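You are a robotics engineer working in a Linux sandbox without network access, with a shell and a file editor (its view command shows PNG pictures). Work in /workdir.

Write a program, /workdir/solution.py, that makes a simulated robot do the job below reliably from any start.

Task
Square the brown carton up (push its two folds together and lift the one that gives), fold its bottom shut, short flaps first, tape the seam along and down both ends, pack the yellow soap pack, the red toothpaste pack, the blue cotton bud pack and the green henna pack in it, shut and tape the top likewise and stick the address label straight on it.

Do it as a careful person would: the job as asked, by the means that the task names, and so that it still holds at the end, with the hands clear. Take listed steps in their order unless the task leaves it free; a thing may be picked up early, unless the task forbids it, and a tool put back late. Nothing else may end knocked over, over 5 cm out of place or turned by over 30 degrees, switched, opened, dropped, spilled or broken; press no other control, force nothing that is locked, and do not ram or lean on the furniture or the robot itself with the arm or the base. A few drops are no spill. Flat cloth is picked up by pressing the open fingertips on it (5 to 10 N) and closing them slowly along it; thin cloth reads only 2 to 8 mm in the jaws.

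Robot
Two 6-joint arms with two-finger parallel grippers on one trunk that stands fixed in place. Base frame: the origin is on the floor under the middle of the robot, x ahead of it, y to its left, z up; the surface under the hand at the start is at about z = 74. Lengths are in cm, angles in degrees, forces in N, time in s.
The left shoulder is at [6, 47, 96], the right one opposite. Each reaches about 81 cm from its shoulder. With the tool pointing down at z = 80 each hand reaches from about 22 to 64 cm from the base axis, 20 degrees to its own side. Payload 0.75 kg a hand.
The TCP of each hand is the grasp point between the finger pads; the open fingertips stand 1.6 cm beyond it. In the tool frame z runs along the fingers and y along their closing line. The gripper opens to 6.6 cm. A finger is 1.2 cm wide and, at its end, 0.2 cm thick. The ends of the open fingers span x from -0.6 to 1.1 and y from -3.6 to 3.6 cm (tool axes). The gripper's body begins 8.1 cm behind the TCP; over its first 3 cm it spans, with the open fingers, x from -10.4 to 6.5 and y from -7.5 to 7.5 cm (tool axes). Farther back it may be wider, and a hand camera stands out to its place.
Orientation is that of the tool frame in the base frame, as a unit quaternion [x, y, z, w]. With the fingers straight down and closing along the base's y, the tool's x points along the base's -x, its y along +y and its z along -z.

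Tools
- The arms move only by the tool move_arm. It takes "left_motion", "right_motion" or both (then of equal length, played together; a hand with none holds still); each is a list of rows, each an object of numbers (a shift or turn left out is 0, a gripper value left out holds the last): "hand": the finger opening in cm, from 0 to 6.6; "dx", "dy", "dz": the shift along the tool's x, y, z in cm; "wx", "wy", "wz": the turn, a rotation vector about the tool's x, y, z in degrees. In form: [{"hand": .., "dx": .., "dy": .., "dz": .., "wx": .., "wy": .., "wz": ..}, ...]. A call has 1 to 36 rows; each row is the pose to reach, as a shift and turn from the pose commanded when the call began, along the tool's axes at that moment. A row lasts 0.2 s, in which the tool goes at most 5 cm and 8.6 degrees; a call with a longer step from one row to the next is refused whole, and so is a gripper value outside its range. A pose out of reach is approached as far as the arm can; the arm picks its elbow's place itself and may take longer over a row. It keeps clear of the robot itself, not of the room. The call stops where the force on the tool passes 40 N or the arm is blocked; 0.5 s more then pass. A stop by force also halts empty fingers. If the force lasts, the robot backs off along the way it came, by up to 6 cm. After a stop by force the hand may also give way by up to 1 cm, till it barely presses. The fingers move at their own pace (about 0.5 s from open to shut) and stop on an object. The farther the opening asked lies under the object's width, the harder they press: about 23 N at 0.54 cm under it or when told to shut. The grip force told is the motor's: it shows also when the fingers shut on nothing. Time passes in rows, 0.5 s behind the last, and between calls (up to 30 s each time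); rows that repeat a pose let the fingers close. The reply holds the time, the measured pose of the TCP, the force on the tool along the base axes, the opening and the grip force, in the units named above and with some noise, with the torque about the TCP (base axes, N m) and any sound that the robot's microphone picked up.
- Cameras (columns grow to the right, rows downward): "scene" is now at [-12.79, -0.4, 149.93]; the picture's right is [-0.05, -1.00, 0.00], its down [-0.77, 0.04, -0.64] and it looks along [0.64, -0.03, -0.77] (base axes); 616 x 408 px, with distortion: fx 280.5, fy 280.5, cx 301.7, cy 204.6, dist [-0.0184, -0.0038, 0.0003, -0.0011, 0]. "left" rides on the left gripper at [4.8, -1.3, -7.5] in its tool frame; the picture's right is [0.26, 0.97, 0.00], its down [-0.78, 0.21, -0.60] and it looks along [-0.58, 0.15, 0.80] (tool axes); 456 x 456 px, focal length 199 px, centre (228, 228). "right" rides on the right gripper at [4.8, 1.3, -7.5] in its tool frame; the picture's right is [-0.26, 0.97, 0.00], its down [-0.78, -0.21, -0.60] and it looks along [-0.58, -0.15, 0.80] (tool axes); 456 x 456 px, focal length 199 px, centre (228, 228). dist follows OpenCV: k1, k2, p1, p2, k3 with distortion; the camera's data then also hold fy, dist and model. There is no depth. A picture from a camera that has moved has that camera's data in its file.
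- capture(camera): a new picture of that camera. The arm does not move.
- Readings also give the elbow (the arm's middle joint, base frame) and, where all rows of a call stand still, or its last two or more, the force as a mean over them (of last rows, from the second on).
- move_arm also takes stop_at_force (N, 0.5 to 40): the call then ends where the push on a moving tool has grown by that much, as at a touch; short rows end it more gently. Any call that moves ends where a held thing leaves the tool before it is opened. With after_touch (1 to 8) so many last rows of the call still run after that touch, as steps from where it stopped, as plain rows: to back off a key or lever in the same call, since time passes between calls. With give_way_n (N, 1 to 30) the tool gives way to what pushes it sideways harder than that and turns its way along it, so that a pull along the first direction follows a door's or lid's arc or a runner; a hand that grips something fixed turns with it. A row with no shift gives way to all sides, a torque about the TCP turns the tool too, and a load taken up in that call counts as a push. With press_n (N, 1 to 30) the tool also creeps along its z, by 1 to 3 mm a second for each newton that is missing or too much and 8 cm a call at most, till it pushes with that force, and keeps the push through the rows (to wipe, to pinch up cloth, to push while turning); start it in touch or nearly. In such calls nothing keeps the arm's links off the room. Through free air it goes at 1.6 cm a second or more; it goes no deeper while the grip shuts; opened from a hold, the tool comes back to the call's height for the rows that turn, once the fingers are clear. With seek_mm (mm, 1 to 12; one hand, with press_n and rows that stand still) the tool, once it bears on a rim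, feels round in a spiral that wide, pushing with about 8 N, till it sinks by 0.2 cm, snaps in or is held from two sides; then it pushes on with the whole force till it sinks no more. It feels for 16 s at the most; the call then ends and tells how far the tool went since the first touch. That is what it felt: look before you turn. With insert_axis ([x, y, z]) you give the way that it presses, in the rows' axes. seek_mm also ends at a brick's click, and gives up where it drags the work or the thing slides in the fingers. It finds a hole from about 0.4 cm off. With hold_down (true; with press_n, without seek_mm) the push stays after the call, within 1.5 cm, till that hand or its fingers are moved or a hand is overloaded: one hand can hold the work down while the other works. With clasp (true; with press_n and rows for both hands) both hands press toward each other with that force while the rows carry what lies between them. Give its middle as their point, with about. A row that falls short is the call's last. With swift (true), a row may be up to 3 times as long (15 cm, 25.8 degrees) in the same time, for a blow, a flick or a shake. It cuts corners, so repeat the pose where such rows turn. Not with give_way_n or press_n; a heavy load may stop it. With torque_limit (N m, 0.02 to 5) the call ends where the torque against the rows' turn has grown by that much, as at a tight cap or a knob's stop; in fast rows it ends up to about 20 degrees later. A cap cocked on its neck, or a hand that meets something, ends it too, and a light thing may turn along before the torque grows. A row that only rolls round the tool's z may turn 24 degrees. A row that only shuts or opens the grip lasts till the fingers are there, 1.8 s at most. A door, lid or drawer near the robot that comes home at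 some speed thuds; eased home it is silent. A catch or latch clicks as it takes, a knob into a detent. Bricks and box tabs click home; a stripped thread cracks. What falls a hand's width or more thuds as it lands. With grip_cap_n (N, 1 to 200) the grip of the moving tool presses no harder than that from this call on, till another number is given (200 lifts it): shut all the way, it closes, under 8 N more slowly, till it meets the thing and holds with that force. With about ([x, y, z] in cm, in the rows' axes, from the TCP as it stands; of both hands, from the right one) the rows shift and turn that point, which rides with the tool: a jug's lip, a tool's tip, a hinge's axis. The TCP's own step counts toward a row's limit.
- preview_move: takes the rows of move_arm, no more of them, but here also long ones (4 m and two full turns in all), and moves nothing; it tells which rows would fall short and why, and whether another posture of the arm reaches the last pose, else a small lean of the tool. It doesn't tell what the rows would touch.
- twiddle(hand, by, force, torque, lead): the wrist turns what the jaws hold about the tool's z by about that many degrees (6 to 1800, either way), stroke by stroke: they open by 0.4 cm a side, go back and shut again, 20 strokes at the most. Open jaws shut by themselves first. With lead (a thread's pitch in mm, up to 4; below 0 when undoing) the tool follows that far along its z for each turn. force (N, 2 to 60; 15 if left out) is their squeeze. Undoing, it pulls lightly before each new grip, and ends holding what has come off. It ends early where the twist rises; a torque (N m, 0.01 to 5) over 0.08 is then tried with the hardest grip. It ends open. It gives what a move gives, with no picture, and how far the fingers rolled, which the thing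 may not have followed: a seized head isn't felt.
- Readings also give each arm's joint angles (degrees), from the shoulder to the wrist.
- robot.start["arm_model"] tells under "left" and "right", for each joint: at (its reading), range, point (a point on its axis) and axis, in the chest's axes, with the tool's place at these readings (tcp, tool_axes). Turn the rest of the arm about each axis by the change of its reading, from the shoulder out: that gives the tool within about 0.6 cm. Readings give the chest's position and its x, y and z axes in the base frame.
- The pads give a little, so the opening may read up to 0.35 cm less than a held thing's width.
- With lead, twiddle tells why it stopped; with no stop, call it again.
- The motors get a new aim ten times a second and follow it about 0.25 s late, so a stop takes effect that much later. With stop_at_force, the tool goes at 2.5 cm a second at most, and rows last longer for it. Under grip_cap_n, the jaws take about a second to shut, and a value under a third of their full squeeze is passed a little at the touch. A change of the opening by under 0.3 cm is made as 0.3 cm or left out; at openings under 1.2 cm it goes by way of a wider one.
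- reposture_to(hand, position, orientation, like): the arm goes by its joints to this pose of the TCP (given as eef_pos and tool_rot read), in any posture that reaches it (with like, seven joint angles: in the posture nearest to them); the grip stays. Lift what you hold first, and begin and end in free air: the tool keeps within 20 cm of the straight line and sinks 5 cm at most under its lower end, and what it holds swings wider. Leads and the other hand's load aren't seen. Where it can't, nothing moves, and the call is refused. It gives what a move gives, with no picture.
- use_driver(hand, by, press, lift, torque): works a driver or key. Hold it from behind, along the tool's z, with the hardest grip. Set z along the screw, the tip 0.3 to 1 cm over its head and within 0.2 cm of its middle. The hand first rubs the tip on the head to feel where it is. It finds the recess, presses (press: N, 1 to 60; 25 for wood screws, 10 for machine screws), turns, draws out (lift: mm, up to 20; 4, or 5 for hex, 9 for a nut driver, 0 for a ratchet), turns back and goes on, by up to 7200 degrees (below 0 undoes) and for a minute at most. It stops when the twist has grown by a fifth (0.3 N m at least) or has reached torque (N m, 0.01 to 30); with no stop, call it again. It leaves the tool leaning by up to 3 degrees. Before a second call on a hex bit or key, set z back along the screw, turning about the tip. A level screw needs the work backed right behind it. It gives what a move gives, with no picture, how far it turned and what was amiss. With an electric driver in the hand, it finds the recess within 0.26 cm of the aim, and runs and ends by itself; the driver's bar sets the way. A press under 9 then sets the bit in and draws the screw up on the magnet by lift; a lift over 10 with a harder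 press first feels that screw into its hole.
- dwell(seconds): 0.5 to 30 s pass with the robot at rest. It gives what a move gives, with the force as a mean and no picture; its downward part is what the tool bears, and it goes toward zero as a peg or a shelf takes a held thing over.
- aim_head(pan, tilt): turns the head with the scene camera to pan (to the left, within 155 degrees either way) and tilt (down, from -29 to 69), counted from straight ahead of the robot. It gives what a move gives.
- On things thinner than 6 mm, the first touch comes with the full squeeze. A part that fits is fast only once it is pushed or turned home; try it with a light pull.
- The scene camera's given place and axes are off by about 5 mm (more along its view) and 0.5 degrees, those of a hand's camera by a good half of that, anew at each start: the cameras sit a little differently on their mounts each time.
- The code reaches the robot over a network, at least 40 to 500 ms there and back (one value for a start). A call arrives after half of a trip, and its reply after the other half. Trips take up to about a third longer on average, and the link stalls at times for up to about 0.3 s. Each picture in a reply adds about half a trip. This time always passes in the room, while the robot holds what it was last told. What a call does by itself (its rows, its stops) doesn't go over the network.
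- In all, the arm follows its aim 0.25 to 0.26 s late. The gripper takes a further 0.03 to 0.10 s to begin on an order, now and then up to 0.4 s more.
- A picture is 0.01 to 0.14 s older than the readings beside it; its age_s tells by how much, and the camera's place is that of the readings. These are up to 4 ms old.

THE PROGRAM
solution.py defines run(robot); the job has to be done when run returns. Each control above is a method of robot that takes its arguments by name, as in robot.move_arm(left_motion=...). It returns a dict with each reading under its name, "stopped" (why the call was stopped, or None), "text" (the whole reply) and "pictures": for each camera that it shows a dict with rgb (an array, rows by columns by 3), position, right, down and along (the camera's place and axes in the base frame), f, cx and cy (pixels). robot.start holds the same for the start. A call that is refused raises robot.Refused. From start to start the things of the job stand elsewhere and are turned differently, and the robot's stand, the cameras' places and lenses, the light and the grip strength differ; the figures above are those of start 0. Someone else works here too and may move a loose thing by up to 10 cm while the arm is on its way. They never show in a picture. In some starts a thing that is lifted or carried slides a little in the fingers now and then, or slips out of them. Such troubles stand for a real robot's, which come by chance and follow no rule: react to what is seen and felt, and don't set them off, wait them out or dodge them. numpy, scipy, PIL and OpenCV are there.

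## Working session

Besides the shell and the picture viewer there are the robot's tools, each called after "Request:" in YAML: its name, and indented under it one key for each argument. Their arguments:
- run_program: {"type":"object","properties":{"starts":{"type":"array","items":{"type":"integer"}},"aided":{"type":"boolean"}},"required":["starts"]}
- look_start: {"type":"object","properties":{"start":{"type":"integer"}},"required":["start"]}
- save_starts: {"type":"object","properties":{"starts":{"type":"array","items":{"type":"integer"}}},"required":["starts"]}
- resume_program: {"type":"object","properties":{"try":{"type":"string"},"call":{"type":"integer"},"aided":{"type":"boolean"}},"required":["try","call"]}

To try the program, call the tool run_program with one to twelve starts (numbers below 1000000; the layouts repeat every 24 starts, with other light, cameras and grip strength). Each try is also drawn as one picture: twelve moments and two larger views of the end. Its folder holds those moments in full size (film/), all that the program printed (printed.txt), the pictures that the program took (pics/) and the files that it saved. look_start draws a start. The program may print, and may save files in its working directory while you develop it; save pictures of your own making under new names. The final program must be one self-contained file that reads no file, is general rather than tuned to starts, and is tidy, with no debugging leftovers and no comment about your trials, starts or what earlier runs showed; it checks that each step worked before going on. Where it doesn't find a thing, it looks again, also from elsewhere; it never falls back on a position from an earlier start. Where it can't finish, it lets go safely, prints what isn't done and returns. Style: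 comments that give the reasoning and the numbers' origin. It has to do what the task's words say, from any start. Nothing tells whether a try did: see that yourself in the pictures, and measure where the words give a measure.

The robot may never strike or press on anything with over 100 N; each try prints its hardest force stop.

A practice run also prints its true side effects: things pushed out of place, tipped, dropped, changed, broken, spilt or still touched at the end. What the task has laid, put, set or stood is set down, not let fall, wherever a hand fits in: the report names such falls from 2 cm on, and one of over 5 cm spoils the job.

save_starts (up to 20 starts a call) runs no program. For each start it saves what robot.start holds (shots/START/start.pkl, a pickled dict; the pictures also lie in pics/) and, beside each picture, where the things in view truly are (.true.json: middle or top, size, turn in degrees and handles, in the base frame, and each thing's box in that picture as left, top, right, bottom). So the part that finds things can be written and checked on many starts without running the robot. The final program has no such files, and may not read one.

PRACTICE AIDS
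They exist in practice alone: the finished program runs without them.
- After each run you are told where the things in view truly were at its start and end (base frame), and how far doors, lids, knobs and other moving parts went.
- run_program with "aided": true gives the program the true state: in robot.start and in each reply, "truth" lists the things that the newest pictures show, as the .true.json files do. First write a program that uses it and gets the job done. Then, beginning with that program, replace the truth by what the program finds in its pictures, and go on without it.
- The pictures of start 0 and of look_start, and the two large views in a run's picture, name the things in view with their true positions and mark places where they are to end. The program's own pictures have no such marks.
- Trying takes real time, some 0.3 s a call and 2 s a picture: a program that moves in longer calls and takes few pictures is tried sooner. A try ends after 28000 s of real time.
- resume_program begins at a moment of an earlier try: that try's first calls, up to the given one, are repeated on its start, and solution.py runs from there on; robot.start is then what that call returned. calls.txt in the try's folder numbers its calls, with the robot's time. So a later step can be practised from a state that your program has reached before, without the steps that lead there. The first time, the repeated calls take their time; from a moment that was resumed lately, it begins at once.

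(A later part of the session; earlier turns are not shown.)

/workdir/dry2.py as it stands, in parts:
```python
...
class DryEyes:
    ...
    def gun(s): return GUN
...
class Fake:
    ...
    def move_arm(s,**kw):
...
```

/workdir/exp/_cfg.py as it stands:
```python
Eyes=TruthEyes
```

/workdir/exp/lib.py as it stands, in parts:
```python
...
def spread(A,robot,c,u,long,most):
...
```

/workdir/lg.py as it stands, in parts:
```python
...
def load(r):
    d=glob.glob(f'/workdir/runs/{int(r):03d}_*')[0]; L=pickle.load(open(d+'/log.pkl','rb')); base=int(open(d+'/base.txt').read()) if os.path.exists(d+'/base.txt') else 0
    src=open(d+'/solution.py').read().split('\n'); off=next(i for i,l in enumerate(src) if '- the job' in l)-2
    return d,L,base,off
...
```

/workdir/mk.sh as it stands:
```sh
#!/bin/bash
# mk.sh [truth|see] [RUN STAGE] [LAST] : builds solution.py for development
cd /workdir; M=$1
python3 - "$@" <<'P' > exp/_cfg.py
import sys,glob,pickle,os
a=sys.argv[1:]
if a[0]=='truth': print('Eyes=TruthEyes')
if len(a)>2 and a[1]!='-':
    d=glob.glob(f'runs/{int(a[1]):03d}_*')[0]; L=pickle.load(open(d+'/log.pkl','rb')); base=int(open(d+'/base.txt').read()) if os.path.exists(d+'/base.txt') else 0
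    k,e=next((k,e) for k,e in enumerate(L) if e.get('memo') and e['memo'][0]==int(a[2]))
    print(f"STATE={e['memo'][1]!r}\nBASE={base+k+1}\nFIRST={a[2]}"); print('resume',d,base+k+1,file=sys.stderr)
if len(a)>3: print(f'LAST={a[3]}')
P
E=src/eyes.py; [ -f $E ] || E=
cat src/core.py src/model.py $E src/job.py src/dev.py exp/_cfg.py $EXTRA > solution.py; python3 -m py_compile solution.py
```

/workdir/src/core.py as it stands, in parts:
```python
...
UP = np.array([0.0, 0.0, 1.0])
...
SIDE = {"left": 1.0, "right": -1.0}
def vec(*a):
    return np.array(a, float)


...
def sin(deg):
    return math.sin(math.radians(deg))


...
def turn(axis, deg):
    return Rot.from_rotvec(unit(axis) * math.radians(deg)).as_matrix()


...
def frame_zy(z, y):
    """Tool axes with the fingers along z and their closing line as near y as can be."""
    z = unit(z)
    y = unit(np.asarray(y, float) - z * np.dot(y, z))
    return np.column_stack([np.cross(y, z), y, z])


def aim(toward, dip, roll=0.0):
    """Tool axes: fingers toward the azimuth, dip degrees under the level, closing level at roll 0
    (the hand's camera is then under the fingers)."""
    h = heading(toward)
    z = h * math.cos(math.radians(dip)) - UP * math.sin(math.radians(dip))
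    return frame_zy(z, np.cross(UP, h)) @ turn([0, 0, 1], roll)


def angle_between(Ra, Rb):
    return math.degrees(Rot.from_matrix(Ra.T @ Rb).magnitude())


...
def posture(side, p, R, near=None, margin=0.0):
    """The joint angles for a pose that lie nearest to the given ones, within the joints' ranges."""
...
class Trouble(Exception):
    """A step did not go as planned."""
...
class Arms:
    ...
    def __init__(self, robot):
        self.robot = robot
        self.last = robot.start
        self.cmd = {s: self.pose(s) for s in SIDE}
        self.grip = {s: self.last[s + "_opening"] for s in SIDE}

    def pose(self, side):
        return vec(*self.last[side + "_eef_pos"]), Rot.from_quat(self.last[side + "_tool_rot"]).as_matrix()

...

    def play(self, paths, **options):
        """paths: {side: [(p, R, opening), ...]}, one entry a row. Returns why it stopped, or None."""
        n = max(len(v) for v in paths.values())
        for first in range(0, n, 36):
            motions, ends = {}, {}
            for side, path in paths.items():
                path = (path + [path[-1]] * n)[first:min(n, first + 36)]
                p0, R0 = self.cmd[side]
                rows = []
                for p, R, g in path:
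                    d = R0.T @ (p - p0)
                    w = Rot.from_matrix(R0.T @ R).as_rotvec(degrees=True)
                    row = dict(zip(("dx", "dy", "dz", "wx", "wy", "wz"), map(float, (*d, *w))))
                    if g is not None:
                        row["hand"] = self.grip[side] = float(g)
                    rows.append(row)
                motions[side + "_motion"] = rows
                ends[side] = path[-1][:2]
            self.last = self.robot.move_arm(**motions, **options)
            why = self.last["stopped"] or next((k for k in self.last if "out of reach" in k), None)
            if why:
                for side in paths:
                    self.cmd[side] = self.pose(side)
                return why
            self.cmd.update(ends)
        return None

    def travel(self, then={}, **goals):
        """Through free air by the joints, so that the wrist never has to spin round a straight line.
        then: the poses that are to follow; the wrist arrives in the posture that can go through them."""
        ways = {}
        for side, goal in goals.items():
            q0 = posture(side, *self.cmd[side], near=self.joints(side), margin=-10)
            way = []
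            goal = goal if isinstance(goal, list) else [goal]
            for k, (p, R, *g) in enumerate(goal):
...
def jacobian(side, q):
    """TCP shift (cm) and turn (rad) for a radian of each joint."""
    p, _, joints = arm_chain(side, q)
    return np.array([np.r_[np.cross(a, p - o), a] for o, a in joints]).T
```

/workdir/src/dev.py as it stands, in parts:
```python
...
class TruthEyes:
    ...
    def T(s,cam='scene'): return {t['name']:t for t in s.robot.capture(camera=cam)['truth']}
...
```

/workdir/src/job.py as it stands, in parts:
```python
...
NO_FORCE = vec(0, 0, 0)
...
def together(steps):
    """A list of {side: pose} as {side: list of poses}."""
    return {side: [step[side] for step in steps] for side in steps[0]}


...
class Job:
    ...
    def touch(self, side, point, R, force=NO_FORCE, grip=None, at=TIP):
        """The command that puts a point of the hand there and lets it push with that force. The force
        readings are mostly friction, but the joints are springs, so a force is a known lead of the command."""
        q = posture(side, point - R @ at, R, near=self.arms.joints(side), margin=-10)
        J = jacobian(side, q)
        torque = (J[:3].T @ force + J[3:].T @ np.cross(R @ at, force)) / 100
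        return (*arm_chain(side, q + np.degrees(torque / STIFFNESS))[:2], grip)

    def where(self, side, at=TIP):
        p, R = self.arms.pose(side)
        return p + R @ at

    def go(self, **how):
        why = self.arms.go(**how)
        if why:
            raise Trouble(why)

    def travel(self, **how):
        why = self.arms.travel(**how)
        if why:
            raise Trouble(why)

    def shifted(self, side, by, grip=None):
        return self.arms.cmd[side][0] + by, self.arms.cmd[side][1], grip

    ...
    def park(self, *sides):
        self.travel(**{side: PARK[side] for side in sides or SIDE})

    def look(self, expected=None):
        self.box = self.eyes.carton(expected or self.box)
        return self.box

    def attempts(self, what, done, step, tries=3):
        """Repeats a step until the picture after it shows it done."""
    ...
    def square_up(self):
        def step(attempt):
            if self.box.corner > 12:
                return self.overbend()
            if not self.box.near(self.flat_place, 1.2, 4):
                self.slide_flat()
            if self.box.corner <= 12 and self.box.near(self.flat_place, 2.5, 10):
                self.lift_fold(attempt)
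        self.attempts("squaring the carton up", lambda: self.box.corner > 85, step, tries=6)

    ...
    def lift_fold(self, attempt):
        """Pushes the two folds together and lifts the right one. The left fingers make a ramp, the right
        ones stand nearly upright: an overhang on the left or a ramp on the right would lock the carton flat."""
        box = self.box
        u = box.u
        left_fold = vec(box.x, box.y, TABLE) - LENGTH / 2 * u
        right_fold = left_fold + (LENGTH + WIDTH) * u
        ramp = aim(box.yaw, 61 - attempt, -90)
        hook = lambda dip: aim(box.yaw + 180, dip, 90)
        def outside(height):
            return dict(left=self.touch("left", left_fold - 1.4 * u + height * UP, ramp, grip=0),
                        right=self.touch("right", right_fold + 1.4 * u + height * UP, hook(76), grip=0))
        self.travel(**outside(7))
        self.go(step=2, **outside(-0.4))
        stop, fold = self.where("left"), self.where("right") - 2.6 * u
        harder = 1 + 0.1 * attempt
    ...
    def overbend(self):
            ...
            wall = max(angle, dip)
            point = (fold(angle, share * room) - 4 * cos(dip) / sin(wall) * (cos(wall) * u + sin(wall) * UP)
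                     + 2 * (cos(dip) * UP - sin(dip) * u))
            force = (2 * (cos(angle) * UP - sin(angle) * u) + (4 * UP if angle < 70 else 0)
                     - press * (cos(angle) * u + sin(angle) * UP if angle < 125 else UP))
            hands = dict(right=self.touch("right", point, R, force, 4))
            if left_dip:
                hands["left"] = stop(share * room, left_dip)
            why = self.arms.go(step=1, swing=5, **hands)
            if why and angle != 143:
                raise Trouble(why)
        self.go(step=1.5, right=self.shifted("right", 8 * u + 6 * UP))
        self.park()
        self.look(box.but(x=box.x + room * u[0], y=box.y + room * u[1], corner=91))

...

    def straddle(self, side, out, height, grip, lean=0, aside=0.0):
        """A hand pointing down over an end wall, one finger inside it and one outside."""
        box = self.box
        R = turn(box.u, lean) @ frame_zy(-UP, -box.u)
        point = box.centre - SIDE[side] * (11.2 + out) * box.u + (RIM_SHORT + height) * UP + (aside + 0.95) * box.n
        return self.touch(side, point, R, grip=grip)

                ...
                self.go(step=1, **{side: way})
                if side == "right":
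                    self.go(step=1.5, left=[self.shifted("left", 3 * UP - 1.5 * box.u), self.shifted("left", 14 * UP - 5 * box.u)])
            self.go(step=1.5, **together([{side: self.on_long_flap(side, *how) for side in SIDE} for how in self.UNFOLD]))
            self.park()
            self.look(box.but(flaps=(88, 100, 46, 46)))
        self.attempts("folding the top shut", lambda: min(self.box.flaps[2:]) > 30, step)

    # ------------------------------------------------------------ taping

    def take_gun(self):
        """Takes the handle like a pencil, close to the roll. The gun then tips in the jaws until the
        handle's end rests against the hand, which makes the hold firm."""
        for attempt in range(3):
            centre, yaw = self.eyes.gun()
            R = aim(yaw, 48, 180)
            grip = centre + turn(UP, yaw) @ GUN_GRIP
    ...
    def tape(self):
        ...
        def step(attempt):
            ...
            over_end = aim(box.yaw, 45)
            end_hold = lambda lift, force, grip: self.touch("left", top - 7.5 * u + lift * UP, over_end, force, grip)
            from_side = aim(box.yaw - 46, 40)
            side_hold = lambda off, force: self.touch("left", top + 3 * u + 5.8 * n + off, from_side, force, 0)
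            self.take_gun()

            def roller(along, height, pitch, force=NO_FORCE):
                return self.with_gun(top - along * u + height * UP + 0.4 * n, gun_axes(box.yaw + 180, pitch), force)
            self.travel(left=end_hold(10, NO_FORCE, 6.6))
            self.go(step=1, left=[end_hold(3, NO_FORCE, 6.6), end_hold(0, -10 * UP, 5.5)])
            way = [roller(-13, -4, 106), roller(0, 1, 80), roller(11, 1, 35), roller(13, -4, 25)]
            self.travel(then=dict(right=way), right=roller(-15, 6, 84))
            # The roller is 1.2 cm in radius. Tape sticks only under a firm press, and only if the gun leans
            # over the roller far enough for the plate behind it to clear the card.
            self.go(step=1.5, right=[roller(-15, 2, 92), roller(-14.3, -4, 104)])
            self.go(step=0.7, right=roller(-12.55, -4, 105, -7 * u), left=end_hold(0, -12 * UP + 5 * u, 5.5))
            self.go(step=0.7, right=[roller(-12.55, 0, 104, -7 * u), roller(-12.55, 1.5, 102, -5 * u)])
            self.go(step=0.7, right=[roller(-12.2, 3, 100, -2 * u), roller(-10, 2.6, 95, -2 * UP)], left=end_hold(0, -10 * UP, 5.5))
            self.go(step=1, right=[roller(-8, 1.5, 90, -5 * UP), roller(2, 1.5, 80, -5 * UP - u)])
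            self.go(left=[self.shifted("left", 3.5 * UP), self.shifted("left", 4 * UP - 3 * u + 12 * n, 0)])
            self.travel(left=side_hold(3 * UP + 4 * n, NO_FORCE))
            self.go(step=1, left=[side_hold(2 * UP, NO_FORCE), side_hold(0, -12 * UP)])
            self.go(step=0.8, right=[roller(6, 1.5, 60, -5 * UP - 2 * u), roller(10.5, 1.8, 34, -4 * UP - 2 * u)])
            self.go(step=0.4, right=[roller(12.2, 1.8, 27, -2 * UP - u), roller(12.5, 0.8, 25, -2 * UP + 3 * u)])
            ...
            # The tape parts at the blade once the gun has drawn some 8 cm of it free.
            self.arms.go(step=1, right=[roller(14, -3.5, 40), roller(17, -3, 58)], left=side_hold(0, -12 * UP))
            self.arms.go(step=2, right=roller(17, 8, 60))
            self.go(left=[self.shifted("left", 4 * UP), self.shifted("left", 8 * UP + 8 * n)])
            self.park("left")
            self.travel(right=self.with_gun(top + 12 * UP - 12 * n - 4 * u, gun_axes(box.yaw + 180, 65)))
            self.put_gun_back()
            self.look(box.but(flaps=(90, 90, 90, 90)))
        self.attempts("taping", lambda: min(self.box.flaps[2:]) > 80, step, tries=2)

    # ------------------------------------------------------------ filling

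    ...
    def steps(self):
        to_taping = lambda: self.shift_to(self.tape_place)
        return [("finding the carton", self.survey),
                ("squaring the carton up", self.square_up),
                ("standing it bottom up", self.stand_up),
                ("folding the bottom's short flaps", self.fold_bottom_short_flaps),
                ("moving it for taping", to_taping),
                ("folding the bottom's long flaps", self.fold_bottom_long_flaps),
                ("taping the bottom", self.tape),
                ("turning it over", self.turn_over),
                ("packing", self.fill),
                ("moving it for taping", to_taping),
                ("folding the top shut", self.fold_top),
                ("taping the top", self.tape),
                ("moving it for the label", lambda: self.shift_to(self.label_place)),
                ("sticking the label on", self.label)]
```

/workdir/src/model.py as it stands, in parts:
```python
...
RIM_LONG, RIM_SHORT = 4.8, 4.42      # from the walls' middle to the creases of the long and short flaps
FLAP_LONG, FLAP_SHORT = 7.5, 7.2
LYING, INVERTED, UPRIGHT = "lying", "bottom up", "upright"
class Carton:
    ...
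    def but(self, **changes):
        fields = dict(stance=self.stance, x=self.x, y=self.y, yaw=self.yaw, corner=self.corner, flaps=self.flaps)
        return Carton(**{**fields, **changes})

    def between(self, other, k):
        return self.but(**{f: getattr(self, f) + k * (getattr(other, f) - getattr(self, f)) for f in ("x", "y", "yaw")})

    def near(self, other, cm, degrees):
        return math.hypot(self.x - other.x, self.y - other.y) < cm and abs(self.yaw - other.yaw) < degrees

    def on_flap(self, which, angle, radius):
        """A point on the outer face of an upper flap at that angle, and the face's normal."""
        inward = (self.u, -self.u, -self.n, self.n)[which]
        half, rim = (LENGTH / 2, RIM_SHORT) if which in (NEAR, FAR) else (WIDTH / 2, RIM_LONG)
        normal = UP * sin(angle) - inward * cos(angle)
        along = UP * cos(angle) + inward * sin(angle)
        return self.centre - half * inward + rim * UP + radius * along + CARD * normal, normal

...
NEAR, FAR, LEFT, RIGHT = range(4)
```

```bash
cd /workdir && python3 - <<'P'
import re
s=open('src/core.py').read()
old=s[s.index('    def play(self, paths, **options):'):s.index('    def travel(self, then={}, **goals):')]
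new='''    def play(self, paths, **options):
        """paths: {side: [(p, R, opening), ...]}, one entry a row. Returns why it stopped, or None."""
        n = max(len(path) for path in paths.values())
        paths = {side: path + path[-1:] * (n - len(path)) for side, path in paths.items()}
        motions = {}
        for side, path in paths.items():
            p0, R0 = self.cmd[side]
            motions[side + "_motion"] = rows = []
            for p, R, grip in path[:36]:
                shift, swing = R0.T @ (p - p0), Rot.from_matrix(R0.T @ R).as_rotvec(degrees=True)
                rows.append(dict(zip(("dx", "dy", "dz", "wx", "wy", "wz"), map(float, (*shift, *swing)))))
                if grip is not None:
                    rows[-1]["hand"] = float(grip)
        self.last = self.robot.move_arm(**motions, **options)
        why = self.last["stopped"] or next((key for key in self.last if "out of reach" in key), None)
        done = min(n, 36)
        self.cmd.update({side: self.pose(side) if why else path[done - 1][:2] for side, path in paths.items()})
        if why and "left the tool" in why and not self.loaded:
            # Card that slides off the fingers is told as a lost load. Go on from the nearest row.
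            done = 1 + min(range(done), key=lambda k: sum(
                np.linalg.norm(path[k][0] - self.cmd[side][0]) + angle_between(path[k][1], self.cmd[side][1]) / 5
                for side, path in paths.items()))
            why = self.go(step=1.5, options=options, **{side: path[done - 1] for side, path in paths.items()})
        if why or done == n:
            return why
        return self.play({side: path[done:] for side, path in paths.items()}, **options)

'''
s=s.replace(old,new).replace('''        self.grip = {s: self.last[s + "_opening"] for s in SIDE}
''','''        self.loaded = False
''')
open('src/core.py','w').write(s)

s=open('src/job.py').read()
s=s.replace('''            why = self.arms.go(step=1, swing=5, **hands)
            if why and angle != 143:
                raise Trouble(why)
''','''            self.go(step=1, swing=5, hold=25 if angle == 143 else 0, **hands)
''').replace('lambda: self.box.corner > 85, step, tries=6','lambda: self.box.corner > 83, step, tries=6')
old=s[s.index('    def straddle(self'):s.index('    # ------------------------------------------------------------ taping')]
new='''    def straddle(self, box, side, out, height, grip, lean=0, aside=0.0):
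        """A hand pointing down over an end wall, one finger inside it and one outside."""
        R = turn(box.u, lean) @ frame_zy(-UP, -box.u)
        point = box.centre - SIDE[side] * (11.2 + out) * box.u + (RIM_SHORT + height) * UP + (aside + 0.95) * box.n
        return self.touch(side, point, R, grip=grip)

    # Out from the wall and up from its rim: the inner finger sweeps the flap in and then down.
    SWEEP = ((5.5, 5), (2, 4.6), (0, 3), (-0.3, 0.5), (0, -2.2))

    def fold_bottom_short_flaps(self):
        """Pinches each short flap flat against its wall, and slides the carton to the taping place in that
        grip. The flaps then spring back to under level; any higher, the long ones would jam on their edges."""
        def step(attempt):
            start, goal = self.box, self.box.but(**self.tape_place)
            hands = lambda k, *how: {side: self.straddle(start.between(goal, k), side, *how) for side in SIDE}
            way = together([hands(k, 0, -2.2, 0.6) for k in np.linspace(0, 1, 8)])
            self.travel(then=way, **hands(0, 7, 9, 6.6))
            self.go(step=1, **together([hands(0, out, height, 6.6) for out, height in self.SWEEP]))
            self.go(hold=2, **hands(0, 0, -2.2, 0.6))
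            self.go(step=1, swing=4, hold=10, **way)
            self.go(step=1.5, **together([hands(1, 0, -2.2, grip) for grip in (2, 4, 6)] + [hands(1, 0, 2.5, 6)]))
            self.go(**{side: self.shifted(side, 2.5 * UP - 9 * SIDE[side] * goal.u) for side in SIDE})
            self.go(left=self.shifted("left", vec(0, 12, 4)), right=self.shifted("right", vec(0, -10, 4)))
            self.park()
            self.look(goal.but(flaps=(106, 106, 0, 0)))
        self.attempts("folding the short flaps", lambda: min(self.box.flaps[:2]) > 80, step)

    def shift_to(self, place):
        """Slides the carton to that place, clasped by its long walls. The right hand is open, and its two
        fingers set the carton's direction."""
        def step(attempt):
            start, goal = self.box, self.box.but(**place)
            overhang = FLAP_LONG * sin(max(0, -min(start.flaps[2:])))
            # Low, to pass under flaps that are spread; else steep, so that the hand camera clears the gun.
            height, dip = (1.3, 28) if overhang > 2 else (0 if start.stance == INVERTED else 2.3, 40)

            def hands(k, force, gap=0.0, lift=0.0):
                box = start.between(goal, k)
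                middle, out = box.centre + (height + lift) * UP, (8.25 + gap) * box.n
                return dict(left=self.touch("left", middle + out, aim(box.yaw - 60, min(dip, 33)), -force * box.n, 0),
                            right=self.touch("right", middle - out, aim(box.yaw + 90, dip), force * box.n, 6.6))
            way = together([hands(k, 8) for k in np.linspace(0, 1, 7)])
            self.travel(then=way, **hands(0, 0, 3.5 + overhang, 11 + 4 * (start.stance == INVERTED)))
            self.go(**together([hands(0, 0, 3 + overhang), hands(0, 0, 2.5)]))
            self.go(step=1, **hands(0, 8))
            self.go(step=1.5, swing=4, **way)
            self.go(step=1, **hands(1, 0, 3))
            self.go(**together([hands(1, 0, 3 + overhang, 1), hands(1, 0, 3.5 + overhang, 12)]))
            self.park()
            self.look(goal)
        self.attempts("moving the carton", lambda: self.box.near(self.box.but(**place), 2.5, 6), step)

    def on_long_flap(self, side, angle, radius, force=1.5, gap=0.0):
        """Closed fingers on the outer face of the long flap on the hand's own side."""
        box = self.box
        point, normal = box.on_flap(LEFT if side == "left" else RIGHT, angle, radius)
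        R = aim(box.yaw - 90 * SIDE[side] + (25 if side == "left" else 5), np.interp(angle, (-50, 0, 90), (20, 30, 42)))
        # A fingertip is 1.7 cm wide, so its corner touches first.
        return self.touch(side, point + (gap + 0.85 * abs(R[:, 0] @ normal)) * normal, R, -force * normal, 0)

    def beside_long_flap(self, side, radius=5):
        """Brings the hand to its flap from the side, under it if it is spread."""
        angle = self.box.flaps[LEFT if side == "left" else RIGHT]
        p, R, _ = near = self.on_long_flap(side, angle, radius, 0, 1.2)
        back = SIDE[side] * self.box.n
        self.travel(then={side: [near, self.on_long_flap(side, 90, 4.2)]}, **{side: (p + 6 * back + 10 * UP, R, 0)})
        self.go(**{side: [(p + 5 * back, R), near]})

    def fold_long_flap(self, side):
        """Folds the flap flat, and keeps it pressed."""
        now = self.box.flaps[LEFT if side == "left" else RIGHT]
        way = [self.on_long_flap(side, angle, 5) for angle in (-50, -25, 0, 35, 55) if angle > now - 5]
        self.go(step=1, **{side: way + [self.on_long_flap(side, *how) for how in ((75, 4.7), (90, 4.5, 4), (90, 4.5, 8))]})

    def hold_flaps(self, lift, force, grip=5.5, aside=0.0):
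        """The left hand at the near end, one finger on each long flap."""
        box = self.box
        return self.touch("left", box.top - 7.5 * box.u + aside * box.n + (0.6 + lift) * UP, aim(box.yaw, 45), force, grip)

    def shut(self):
        """Folds the long flaps and leaves the left hand holding them, since they spring half open.
        The right flap goes first, and pressing it keeps the carton still for the rest."""
        box = self.box
        if box.stance == UPRIGHT and max(box.flaps[2:]) < 30:
            self.fold_top_short_flaps()
        else:
            # Close to the crease, the flap is stiff enough to brace the carton by.
            self.beside_long_flap("left", 1.5)
            self.go(step=1, left=self.on_long_flap("left", box.flaps[LEFT], 1.5, 0))
        self.beside_long_flap("right")
        self.fold_long_flap("right")
        if box.flaps[LEFT] < 35:
            if box.stance == UPRIGHT:
                self.go(step=1.5, left=[self.shifted("left", 3 * UP - 1.5 * box.u), self.shifted("left", 14 * UP - 5 * box.u)])
                self.beside_long_flap("left")
            else:
                self.go(step=1.5, left=[self.on_long_flap("left", box.flaps[LEFT], radius, 0, 1) for radius in (1.5, 5)])
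            self.fold_long_flap("left")
            self.go(step=1.5, hold=5, left=(None, None))
            self.go(step=1.5, left=[self.on_long_flap("left", *how) for how in ((70, 4.5, 0), (45, 5, 0, 1))])
        self.go(left=self.shifted("left", 6 * UP + 5 * box.n))
        self.travel(left=self.hold_flaps(11, NO_FORCE, 6.6, 1.5))
        self.go(step=1, left=[self.hold_flaps(4, NO_FORCE, 6.6, 1.5), self.hold_flaps(1, NO_FORCE, 6.6, 0.5),
                              self.hold_flaps(0, -10 * UP)])
        self.go(right=[self.shifted("right", 4 * UP), self.shifted("right", 9 * UP - 7 * box.n)])
        self.park("right")
        self.look(box.but(flaps=(90, 90, 90, 90)))
        if min(self.box.flaps[2:]) < 78:
            raise Trouble("a long flap is not held down")

    def fold_top_short_flaps(self):
        """The packs leave room to overbend the far flap only. The left hand keeps the near one down
        on the packs, which also keeps the carton still, until a long flap lies over it."""
        box = self.box
        R = aim(box.yaw, 45)

        def on_near_flap(angle, radius, force, gap=0.0):
            point, normal = box.on_flap(NEAR, angle, radius)
            return self.touch("left", point + 2 * box.n + (gap + 0.85 * abs(R[:, 0] @ normal)) * normal, R, -force * normal, 0)
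        far_hand = lambda *how: self.straddle(box, "right", *how, lean=12, aside=1.5)
        self.travel(left=on_near_flap(0, 9, 0, 5), right=far_hand(6, 9, 6.6))
        self.go(left=on_near_flap(0, 5, 0, 2), right=far_hand(*self.SWEEP[0], 6.6))
        self.go(step=1, left=[on_near_flap(*how) for how in ((35, 5, 1.5), (70, 4.5, 1.5), (95, 4.5, 2), (107, 4.5, 6))],
                right=[far_hand(out, height, 6.6) for out, height in self.SWEEP[1:]])
        self.go(hold=30, right=far_hand(0, -2.2, 0.6))
        self.go(step=1.5, right=[far_hand(0, -2.2, grip) for grip in (2, 4, 6)] + [far_hand(0, 4, 6), far_hand(0, 10, 6)])

'''
s=s.replace(old,new)
s=s.replace('''            box = self.box
            u, n, top = box.u, box.n, box.top
            over_end = aim(box.yaw, 45)
            end_hold = lambda lift, force, grip: self.touch("left", top - 7.5 * u + lift * UP, over_end, force, grip)
''','''            self.shift_to(self.tape_place)
            self.shut()
            box = self.box
            u, n, top = box.u, box.n, box.top
            held, over_end = self.where("left"), aim(box.yaw, 45)
            end_hold = lambda force: self.touch("left", held, over_end, force)
''')
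s=s.replace('''            self.travel(left=end_hold(10, NO_FORCE, 6.6))
            self.go(step=1, left=[end_hold(3, NO_FORCE, 6.6), end_hold(0, -10 * UP, 5.5)])
''','').replace('end_hold(0, -12 * UP + 5 * u, 5.5)','end_hold(-12 * UP + 5 * u)').replace('end_hold(0, -10 * UP, 5.5)','end_hold(-10 * UP)')
s=s.replace('''        to_taping = lambda: self.shift_to(self.tape_place)
''','').replace('''                ("moving it for taping", to_taping),
''','').replace('''                ("folding the bottom's long flaps", self.fold_bottom_long_flaps),
                ("taping the bottom", self.tape),''','''                ("shutting and taping the bottom", self.tape),''').replace('''                ("folding the top shut", self.fold_top),
                ("taping the top", self.tape),''','''                ("shutting and taping the top", self.tape),''')
s=s.replace('''step, tries=2)

    # ------------------------------------------------------------ filling''','''step, tries=1)

    # ------------------------------------------------------------ filling''')
open('src/job.py','w').write(s)
P
./mk.sh truth && for s in 2 16; do python3 dry2.py $s; done 2>&1 | cut -c1-150
```

```text
#0 finding the carton @0 t=0
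#1 squaring the carton up @2 t=3
   lift_fold:179 l soap=0.3
   lift_fold:182 l table=0.5 soap=-0.4
   lift_fold:193 l soap=0.2
   lift_fold:193 l soap=0.2
   lift_fold:193 l soap=-0.0
   lift_fold:193 l table=0.7 soap=-0.1
   lift_fold:193 l table=0.6 soap=-0.2
   lift_fold:193 l soap=0.0
#2 standing it bottom up @39 t=90
      repost left dq=[  8.  13.  -1. -16. -34. -17.] step:261T
      repost left dq=[ -5. -11.   1.  30.  38. -16.] step:268T
#3 folding the bottom's s @54 t=132
   step:292 l sp1.1
   step:293 r sp-0.4
   step:294 r sp0.1
#4 shutting and taping th @63 t=158
   shut:373T l CARTON=0.4
   take_gun:409 r jmp21
      repost left dq=[-10.  12. -20. -43. -34.  25.] step:462T
   step:463 HANDS 3.6
      repost left dq=[-12. -17.  16.  46.  34. -39.] step:472T
   put_gun_back:431 r table=-0.1
   put_gun_back:432 r table=-0.1
#5 turning it over @112 t=297
      repost right dq=[  7.   2.   8. -12. -21. -36.] step:494T
      repost right dq=[  3.   1.   4.  -5.  -9. -15.] step:494T
   step:495 r m4(j6)
   step:496 r m4(j6)
      repost right dq=[-11.  -6.  -7.  25.  32. -16.] step:501T
#6 packing @129 t=345
      repost left dq=[ 11.  11. -11. -41. -28.   4.] step:520T
      repost left dq=[-10. -10.   9.  40.  29.  -2.] step:523T
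   pack:552 l sp1.9
   pack:557 l sp1.6
   pack:557 l sp1.8
#7 shutting and taping th @193 t=492
      repost right dq=[  9.   6.  10. -23. -35.  12.] step:314T
      repost right dq=[ -7.  -0. -17.  25.  37. -14.] step:320T
      repost right dq=[ -6. -13.  24. -20. -31.  17.] beside_long_flap:337T
      repost left dq=[-15.   6.  -4. -18. -33.   1.] beside_long_flap:337T
      repost left dq=[ 13.  -4.   5.  31.  38. -12.] shut:373T
   shut:373T HANDS 3.2
      repost right dq=[-13.  -4.  -9.  46.  33. -37.] shut:377T
   take_gun:409 r jmp21
      repost left dq=[-13.  14. -27. -34. -36.   7.] step:462T
   step:463 HANDS 3.7
      repost left dq=[-12. -19.  14.  43.  32. -35.] step:472T
   put_gun_back:431 r table=-0.1
   put_gun_back:432 r table=-0.1
#8 moving it for the labe @267 t=704
      repost right dq=[ 14.   3.  12. -39. -33.  32.] step:314T
   step:315 r jmp22
      repost right dq=[ -4. -10.   2.  36.  35. -21.] step:320T
#9 sticking the label on @280 t=739
      repost right dq=[  -8.   15.   49.   -5. -110.   89.] label:578
time 793.0000000000009
#0 finding the carton @0 t=0
#1 squaring the carton up @2 t=4
   lift_fold:179 l toot=0.4
   lift_fold:182 l table=0.4 toot=-0.3
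   lift_fold:193 l table=0.7
   lift_fold:193 l table=0.5
   lift_fold:193 l table=0.4
   lift_fold:193 l table=0.7
#2 standing it bottom up @39 t=91
      repost left dq=[  7.  14.  -2. -17. -34. -16.] step:261T
      repost left dq=[ -4. -11.   3.  26.  33. -15.] step:268T
#3 folding the bottom's s @54 t=133
   step:291 l sp0.7
   step:292 l sp0.0
   step:293 l sp1.7 jmp27 | r sp-2.1
   step:294 r sp-1.6
   step:295T r sp0.3
#4 shutting and taping th @63 t=158
   shut:372 l sp1.9
   shut:373T l CARTON=0.5
   step:458 r sp1.5
   step:459 r sp1.3
   step:463 HANDS 3.6
   put_gun_back:431 r table=-0.1
   put_gun_back:432 r table=-0.1
#5 turning it over @108 t=290
      repost right dq=[  6.   3.   8. -12. -21. -36.] step:494T
      repost right dq=[  3.   1.   3.  -5.  -9. -15.] step:494T
   step:495 r m6(j6)
   step:496 r m6(j6)
      repost right dq=[-11.  -8.  -4.  26.  32. -17.] step:501T
#6 packing @125 t=338
      repost left dq=[ 10.  12. -11. -40. -29.   3.] step:520T
      repost left dq=[ -9. -11.  10.  40.  29.  -1.] step:523T
#7 shutting and taping th @189 t=492
      repost right dq=[  9.   8.   7. -24. -34.  13.] step:314T
      repost right dq=[ -6.  -2. -14.  22.  33. -12.] step:320T
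      repost right dq=[ -7. -16.  30. -23. -38.  19.] beside_long_flap:337T
      repost left dq=[-15.   9. -10. -22. -37.   7.] beside_long_flap:337T
      repost left dq=[ 10.  -6.   9.  30.  34. -15.] shut:373T
   shut:373T HANDS 3.2
      repost right dq=[-12.  -5.  -7.  46.  33. -37.] shut:377T
      repost left dq=[-10.  15. -30. -37. -34.  16.] step:462T
   step:463 HANDS 3.7
      repost left dq=[-11. -21.  18.  42.  33. -35.] step:472T
   put_gun_back:431 r table=-0.1
   put_gun_back:432 r table=-0.1
#8 moving it for the labe @262 t=703
   step:315 r jmp21
#9 sticking the label on @270 t=724
      repost right dq=[  -5.   27.   29.    1. -102.   87.] label:578
time 779.0000000000009
```

```bash
cd /workdir && python3 - <<'P'
s=open('src/job.py').read()
s=s.replace('''    def straddle(self, box, side, out, height, grip, lean=0, aside=0.0):
        """A hand pointing down over an end wall, one finger inside it and one outside."""
        R = turn(box.u, lean) @ frame_zy(-UP, -box.u)
        point = box.centre - SIDE[side] * (11.2 + out) * box.u + (RIM_SHORT + height) * UP + (aside + 0.95) * box.n
''','''    def straddle(self, box, side, out, height, grip, lean=0):
        """A hand pointing down over an end wall, one finger inside it and one outside. It stands left of
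        the middle, so that its camera fits between the long flaps, and leans toward its own shoulder."""
        R = turn(box.u, -SIDE[side] * lean) @ frame_zy(-UP, -box.u)
        point = box.centre - SIDE[side] * (11.2 + out) * box.u + (RIM_SHORT + height) * UP + 2.4 * box.n
''').replace('lean=12, aside=1.5','lean=12').replace('''[hands(1, 0, 2.5, 6)]))
            self.go(**{side: self.shifted(side, 2.5 * UP - 9 * SIDE[side] * goal.u) for side in SIDE})
            self.go(left=self.shifted("left", vec(0, 12, 4)), right=self.shifted("right", vec(0, -10, 4)))
''','''[hands(1, 0, 2.5, 6, 10)]))
            self.go(**hands(1, 1, 12, 6, 32))
''')
open('src/job.py','w').write(s)
P
./mk.sh truth && for s in 2 16; do python3 dry2.py $s | sed -n '/#3/,/#4/p'; done 2>&1 | cut -c1-150; ./mk.sh truth 49 3 5
```

```text
#3 folding the bottom's s @54 t=132
#4 shutting and taping th @62 t=157
#3 folding the bottom's s @54 t=133
   step:290 l sp1.1
   step:292 l sp1.3
   step:293 l sp1.3
   step:294 l sp1.9
#4 shutting and taping th @62 t=157resume runs/049_start2 90
```

Request:
resume_program:
  try: "runs/049_start2"
  call: 90
  aided: true

```text
start 2: the program ran to its end; ended at 249 s after 32 calls; force stops 0; side effects: none; picture: runs/050_start2/film.png
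truly, at the start (base frame, cm): brown carton middle [42.7, 1.5, 74.2], turned -90.0 degrees; yellow soap pack middle [35.3, 21.8, 76.4], turned 0.0 degrees; brown carton inside top [38.5, 1.5, 81.8], turned -90.0 degrees; red toothpaste pack middle [37.6, 30.8, 76.4], turned 0.0 degrees; blue cotton bud pack middle [52.8, 30.8, 76.6], turned 0.0 degrees; green henna pack middle [50.3, 21.8, 76.5], turned 0.0 degrees; address label middle [47.3, -48.0, 82.3], turned -90.0 degrees; beige parts board middle [43.8, 25.8, 74.4], turned -90.0 degrees; brown carton back bottom flap middle [34.1, -13.5, 75.1], turned to 0.0 degrees (shut 90.0, open 0.0); brown carton back wall middle [42.7, -13.5, 75.1], turned to 178.0 degrees (shut 90.0, open 0.0); brown carton front bottom flap middle [34.1, 1.5, 74.2], turned to 0.0 degrees (shut 90.0, open 0.0); brown carton left bottom flap middle [34.5, 5.0, 74.8], turned to 0.0 degrees (shut 90.0, open 0.0); brown carton left wall middle [42.7, 5.0, 74.8], turned to 2.0 degrees (shut 90.0, open 0.0); brown carton back top flap middle [51.4, -13.5, 75.1], turned to 0.0 degrees (shut 90.0, open 0.0); brown carton front top flap middle [51.4, 1.5, 74.2], turned to 0.0 degrees (shut 90.0, open 0.0); brown carton left top flap middle [51.0, 5.0, 74.8], turned to 0.0 degrees (shut 90.0, open 0.0)
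truly, at the end (base frame, cm): brown carton middle [31.4, -22.3, 86.4], turned -28.0 degrees; yellow soap pack middle [35.4, 22.0, 76.4], turned 0.0 degrees; brown carton inside top [35.1, -15.5, 90.6], turned -28.0 degrees; red toothpaste pack middle [37.6, 30.8, 76.4], turned 0.0 degrees; blue cotton bud pack middle [52.8, 30.8, 76.6], turned 0.0 degrees; green henna pack middle [50.3, 21.8, 76.5], turned 0.0 degrees; address label middle [47.3, -48.0, 82.3], turned -90.0 degrees; label feeder middle [49.9, -48.0, 78.5], turned -90.0 degrees; brown carton front bottom flap middle [32.8, -19.8, 93.8], turned to 46.6 degrees (shut 90.0, open 0.0); red tape gun middle [43.8, -34.2, 77.7], turned 0.0 degrees; black parts board middle [43.8, -41.0, 74.4], turned -90.0 degrees; brown carton right bottom flap middle [42.0, -19.1, 89.9], turned to 103.9 degrees (shut 90.0, open 0.0); brown carton right wall middle [45.2, -21.0, 86.4], turned to 87.4 degrees (shut 90.0, open 0.0); beige parts board middle [43.8, 25.8, 74.4], turned -90.0 degrees; brown carton right top flap middle [45.2, -21.0, 78.2], turned to 0.2 degrees (shut 90.0, open 0.0); brown carton front top flap middle [31.5, -22.2, 77.8], turned to 2.0 degrees (shut 90.0, open 0.0)
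truly, parts that move: brown carton back bottom flap turns from 90 (shut) to 0 (open) degrees: 0 at the start, 0 to 1.5 on the way, 1.4 at the end; brown carton back wall turns from 90 (shut) to 0 (open) degrees: 178 at the start, 45 to 178 on the way, 92.6 at the end; brown carton front bottom flap turns from 90 (shut) to 0 (open) degrees: 0 at the start, 0 to 83.8 on the way, 46.6 at the end; brown carton left bottom flap turns from 90 (shut) to 0 (open) degrees: 0 at the start, -0.1 to 172 on the way, 105 at the end; brown carton left wall turns from 90 (shut) to 0 (open) degrees: 2 at the start, 2 to 135 on the way, 87.4 at the end; brown carton back top flap turns from 90 (shut) to 0 (open) degrees: 0 at the start, -1.4 to 4.1 on the way, -0.8 at the end; brown carton front top flap turns from 90 (shut) to 0 (open) degrees: 0 at the start, 0 to 8.5 on the way, 2 at the end; brown carton left top flap turns from 90 (shut) to 0 (open) degrees: 0 at the start, 0 to 0.1 on the way, 0.1 at the end
#3 folding the bottom's s @90 t=172
   bot 38.7,-10.0 y-34 c90 f106/104/0/1 
#4 shutting and taping th @101 t=204
   bot 35.3,-15.7 y-28 c87 f109/104/1/47 
taping: a long flap is not held down
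   bot 35.3,-15.6 y-29 c90 f109/104/1/47 
FAILED taping did not work
```

```bash
cd /workdir && python3 lg.py 50 91 125 alr
```

```text
91 step:289  l[43.3 12.7 99. ]e[-0.3  0.1 -0.7]o6.6 r[ 39.2 -23.7  99.8]e[-0.1 -0.1  0.1]o6.6 C[31.4, -4.9, 86.4]y-97t90 lw95
92 step:290  l[42.8  5.7 88. ]e[ 0.   0.1 -0.5]o6.6 r[ 40.3 -16.2  89.7]e[0.2 0.4 1.2]o6.6 C[31.7, -4.0, 86.4]y-98t90 ftf3 lbf137 lw89
93 step:291  l[42.3  5.5 87.7]e[-0.5 -0.1 -0.8]o0.8 r[ 40.2 -16.2  89.5]e[0.1 0.4 1. ]o1.1 C[31.6, -3.6, 86.4]y-97t90 lbf172 lw87
94 step:292  STOP 7 (right hand): the held thing left the tool; l[40.1  5.2 87.7]e[0. 0. 0.]o0.8 r[ 42.8 -16.9  89.3]e[0. 0. 0.]o0.5 C[31.8, -6.4, 86.4]y-85t90 lbf172 lw89
95 step:292  l[40.1  5.1 87.7]e[ 0.3  0.3 -0.8]o0.8 r[ 42.9 -16.9  89.3]e[-0.2  0.3  0.8]o0.5 C[31.7, -6.5, 86.4]y-84t90 lbf172 lw89
96 step:292  l[31.  -2.9 88.7]e[0.3 0.1 0.1]o0.7 r[ 49.9 -15.   89.3]e[ 0.2 -0.1  0.7]o0.5 C[34.8, -16.7, 86.8]y-34t90 btf4 lbf172 lw89
97 step:293  l[30.9 -3.  92.2]e[ 0.1  0.  -1. ]o6.0 r[ 49.6 -14.7  92.4]e[-0.2  0.2 -0.9]o6.1 C[34.3, -16.3, 86.4]y-34t90 lbf105 lw87
98 step:294  l[ 30.1  -2.4 101.9]e[ 0.2  0.1 -0.8]o6.0 r[ 50.8 -15.4 101.9]e[ 0.2  0.  -0.8]o6.1 C[34.3, -16.3, 86.4]y-34t90 lbf105 lw87
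99 step:295  l[ 40.5  45.9 102.2]e[ 0.  -0.  -0.2]o6.0 r[ 40.4 -45.8 102.1]e[-0.1  0.2 -0.4]o6.1 C[34.3, -16.3, 86.4]y-34t90 lbf105
100 carton:656 scene C[34.3, -16.3, 86.4]y-34t90 rbf104
101 run:711 dwell l[ 40.4  46.  102.2]e[-0.   0.1 -0.2]o6.0 r[ 40.4 -45.8 102.1]e[-0.1  0.2 -0.4]o6.1 C[34.3, -16.3, 86.4]y-34t90 rbf104
102 beside_l:337  l[ 47.1   2.9 102.8]e[-0.3  0.1  0.2]o0.0 r[ 40.3 -45.8 102. ]e[-0.1  0.2 -0.4]o6.1 C[34.3, -16.3, 86.4]y-34t90 lbf105 lw87 rbf104
103 beside_l:338  l[43.9 -2.4 93.2]e[-0.2 -0.2  0.6]o0.0 r[ 40.3 -45.8 102. ]e[-0.1  0.2 -0.4]o6.1 C[34.3, -16.3, 86.4]y-34t90 lbf105 lw87 rbf104
104 shut:360  l[43.5 -3.1 93.1]e[0.1 0.1 0.5]o0.0 r[ 40.3 -45.8 102. ]e[-0.1  0.2 -0.4]o6.1 C[34.2, -16.5, 86.4]y-33t90 lbf105 lw87 rbf104
105 beside_l:337  l[43.5 -3.1 93.1]e[0.1 0.1 0.5]o0.0 r[ 30.1 -22.7 106.2]e[ 0.1 -0.1  0. ]o0.0 C[34.2, -16.5, 86.4]y-33t90 lbf105 lw87 rbf104
106 beside_l:338  l[43.5 -3.  93. ]e[0.1 0.1 0.4]o0.0 r[ 33.1 -18.1  96.1]e[-0.4 -0.4 -0. ]o0.0 C[34.2, -16.5, 86.4]y-33t90 lbf105 lw87 rbf104
107 fold_lon:344  l[44.  -2.6 93. ]e[0.6 0.6 0.4]o0.0 r[ 37.2 -12.6  92.4]e[0.5 0.2 1.4]o0.0 C[34.8, -16.0, 86.4]y-34t90 fbf79 ftf5 lbf105 lw88 rbf104
108 shut:368  l[43.7 -2.4 94.6]e[-0.2 -0.  -1.5]o0.0 r[ 37.1 -12.6  92.3]e[0.5 0.2 1.4]o0.0 C[34.8, -16.0, 86.4]y-34t90 fbf80 ftf6 lbf105 lw88 rbf104
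109 fold_lon:344  l[40.3 -6.9 90.6]e[0.1 0.1 0.5]o0.0 r[ 36.9 -12.7  91.8]e[0.3 0.1 0.9]o0.0 C[31.9, -20.8, 86.4]y-33t90 fbf83 ftf3 lbf105 lw87 rbf104
110 shut:370  l[40.3 -6.9 90.6]e[0.1 0.1 0.5]o0.0 r[ 36.9 -12.7  91.8]e[0.3 0.1 0.8]o0.0 C[31.9, -20.8, 86.4]y-33t90 fbf84 ftf3 lbf105 lw87 rbf104
111 shut:371  l[41.8 -5.9 94.5]e[ 0.2 -0.1 -1.2]o0.0 r[ 36.9 -12.7  91.7]e[0.2 0.1 0.8]o0.0 C[31.9, -20.8, 86.4]y-33t90 fbf84 ftf3 lbf105 lw87 rbf104
112 shut:372  l[ 44.4  -1.7 100.3]e[ 0.  -0.  -1.4]o0.0 r[ 36.9 -12.7  91.7]e[0.2 0.1 0.8]o0.0 C[31.9, -20.8, 86.4]y-33t90 fbf84 ftf3 lbf105 lw87 rbf104
113 shut:373  l[ 33.2  -4.8 102.2]e[-0.2 -0.3 -0.8]o6.6 r[ 36.8 -12.7  91.7]e[0.2 0.1 0.7]o0.0 C[31.6, -22.2, 86.4]y-28t90 fbf79 lbf105 lw87 rbf104
114 shut:374  l[32.6 -5.2 90.9]e[ 0.3 -0.1  0.9]o5.5 r[ 36.8 -12.7  91.6]e[0.2 0.1 0.7]o0.0 C[31.6, -22.2, 86.4]y-28t90 fbf79 lbf106 lw87 rbf104
115 shut:376  l[32.5 -5.2 90.8]e[ 0.3 -0.1  0.8]o5.5 r[ 32.6 -18.4  99.6]e[-0.1  0.2 -0.3]o0.0 C[31.4, -22.3, 86.4]y-28t90 fbf47 lbf107 lw87 rbf104
116 shut:377  l[32.5 -5.2 90.7]e[ 0.3 -0.1  0.8]o5.5 r[ 40.3 -45.9 101.8]e[-0.1  0.1 -0.6]o0.0 C[31.4, -22.3, 86.4]y-28t90 fbf47 lbf109 lw87 rbf104
117 carton:656 scene C[31.4, -22.3, 86.4]y-28t90 fbf47 lbf109 lw87 rbf104
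118 withdraw:104  l[32.6 -5.1 90.8]e[0.1 0.  0. ]o5.5 r[ 40.3 -45.9 101.9]e[-0.1  0.  -0.5]o0.0 C[31.4, -22.3, 86.4]y-28t90 fbf47 lbf108 lw87 rbf104
119 withdraw:106  l[30.   0.  99.2]e[-0.2 -0.3 -0.5]o5.5 r[ 40.3 -45.9 101.9]e[-0.1  0.  -0.5]o0.0 C[31.4, -22.3, 86.4]y-28t90 fbf47 lbf105 lw87 rbf104
120 withdraw:107  l[ 40.6  45.9 102.4]e[ 0.1 -0.1 -0.1]o5.5 r[ 40.4 -46.  102. ]e[-0.   0.  -0.4]o0.0 C[31.4, -22.3, 86.4]y-28t90 fbf47 rbf104
121 withdraw:107  l[ 40.5  45.8 102.3]e[ 0.1 -0.1 -0.1]o5.5 r[ 40.4 -46.  102.1]e[-0.   0.  -0.4]o0.0 C[31.4, -22.3, 86.4]y-28t90 fbf47 rbf104
122 carton:656 scene C[31.4, -22.3, 86.4]y-28t90 fbf47 rbf104
```

```bash
cd /workdir && cat > fr.py <<'P'
import sys,pickle,numpy as np
from lg import load
exec(open('src/core.py').read())
np.set_printoptions(precision=2,suppress=True,linewidth=200)
def data(run):
    d,L,base,off=load(run); out=[]
    state={s:np.zeros(6) for s in SIDE}; qm={}
    for k,e in enumerate(L):
        if e['call']=='capture' or 'left_joint angles' not in e: continue
        for s in SIDE:
            q=np.delete(np.array(e[s+'_joint angles']),2)
            rows=e['args'].get(s+'_motion')
            if rows and s in qm and not e['stopped']:
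                p0,R0=e['cmd0'][s]; qs=[posture(s,p0,R0,near=qm[s],margin=-20)]
                for r in rows:
                    p=p0+R0@vec(r['dx'],r['dy'],r['dz']); R=R0@Rot.from_rotvec([r['wx'],r['wy'],r['wz']],degrees=True).as_matrix()
                    qs.append(posture(s,p,R,near=qs[-1],margin=-20))
                    state[s]=np.clip(state[s]+(qs[-1]-qs[-2])/1.2,-1,1)
                pm=vec(*e[s+'_eef_pos']); Rm=Rot.from_quat(e[s+'_tool_rot']).as_matrix(); q2=posture(s,pm,Rm,near=q,margin=-20)
                fn=[n for n,_ in e['stack']]
                out.append((s,'travel' in fn,qs[-1],q2-qs[-1],state[s].copy(),q-q2,base+k+1))
            elif e['call']=='reposture_to' and e['args']['hand']==s and s in qm: state[s]=np.clip(state[s]+(q-qm[s])/1.2,-1,1)
            qm[s]=q
    return out
if __name__=='__main__':
    D=sum((data(r) for r in sys.argv[1:]),[])
    for s in SIDE:
        X=[d for d in D if d[0]==s and d[1]]
        print(s,len(X),'model-joint diff',np.std([d[5] for d in X],0))
        for j in range(6):
            y=np.array([d[3][j] for d in X]); st=np.array([d[4][j] for d in X])
            g=np.array([(jacobian(s,d[2])[:3].T@vec(0,0,-1))[j]/50 for d in X])
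            A=np.c_[st,np.ones(len(X)),g,g*st]
            w=np.linalg.lstsq(A[:,:2],y,rcond=None)[0]; w2=np.linalg.lstsq(A,y,rcond=None)[0]
            print(j,'sd',y.std().round(2),w,(y-A[:,:2]@w).std().round(2),w2,(y-A@w2).std().round(2))
P
python3 fr.py 49 50
```

```text
left 28 model-joint diff [0.04 0.05 0.07 0.09 0.07 0.11]
0 sd 0.74 [-0.1   0.14] 0.73 [-0.1   0.14  0.    0.  ] 0.73
1 sd 0.61 [-0.38  0.48] 0.48 [-0.74 -0.7   1.29  0.18] 0.45
2 sd 0.63 [-0.5   0.29] 0.43 [ 0.76 -0.88  1.69 -1.84] 0.37
3 sd 1.28 [-0.68  0.31] 1.1 [-0.6   0.4   0.44  1.23] 1.09
4 sd 0.83 [-0.44 -0.08] 0.71 [-0.14  0.1  -1.29 -2.19] 0.69
5 sd 1.45 [-0.22 -0.5 ] 1.43 [-0.22 -0.5   0.   -0.  ] 1.43
right 26 model-joint diff [0.06 0.05 0.05 0.09 0.06 0.1 ]
0 sd 0.23 [ 0.06 -0.25] 0.22 [ 0.06 -0.25  0.    0.  ] 0.22
1 sd 0.44 [-0.36  0.02] 0.27 [ 1.65 -3.32  4.84 -3.1 ] 0.21
2 sd 0.45 [-0.18  0.21] 0.43 [-0.06 -0.54  1.07 -0.15] 0.41
3 sd 0.61 [-0.29  0.69] 0.53 [-0.05  1.08 -3.98  8.54] 0.4
4 sd 0.41 [-0.16 -0.  ] 0.38 [-0.17  0.02 -0.27  0.07] 0.38
5 sd 0.45 [-0.25 -0.34] 0.38 [-0.25 -0.34 -0.    0.  ] 0.38
```

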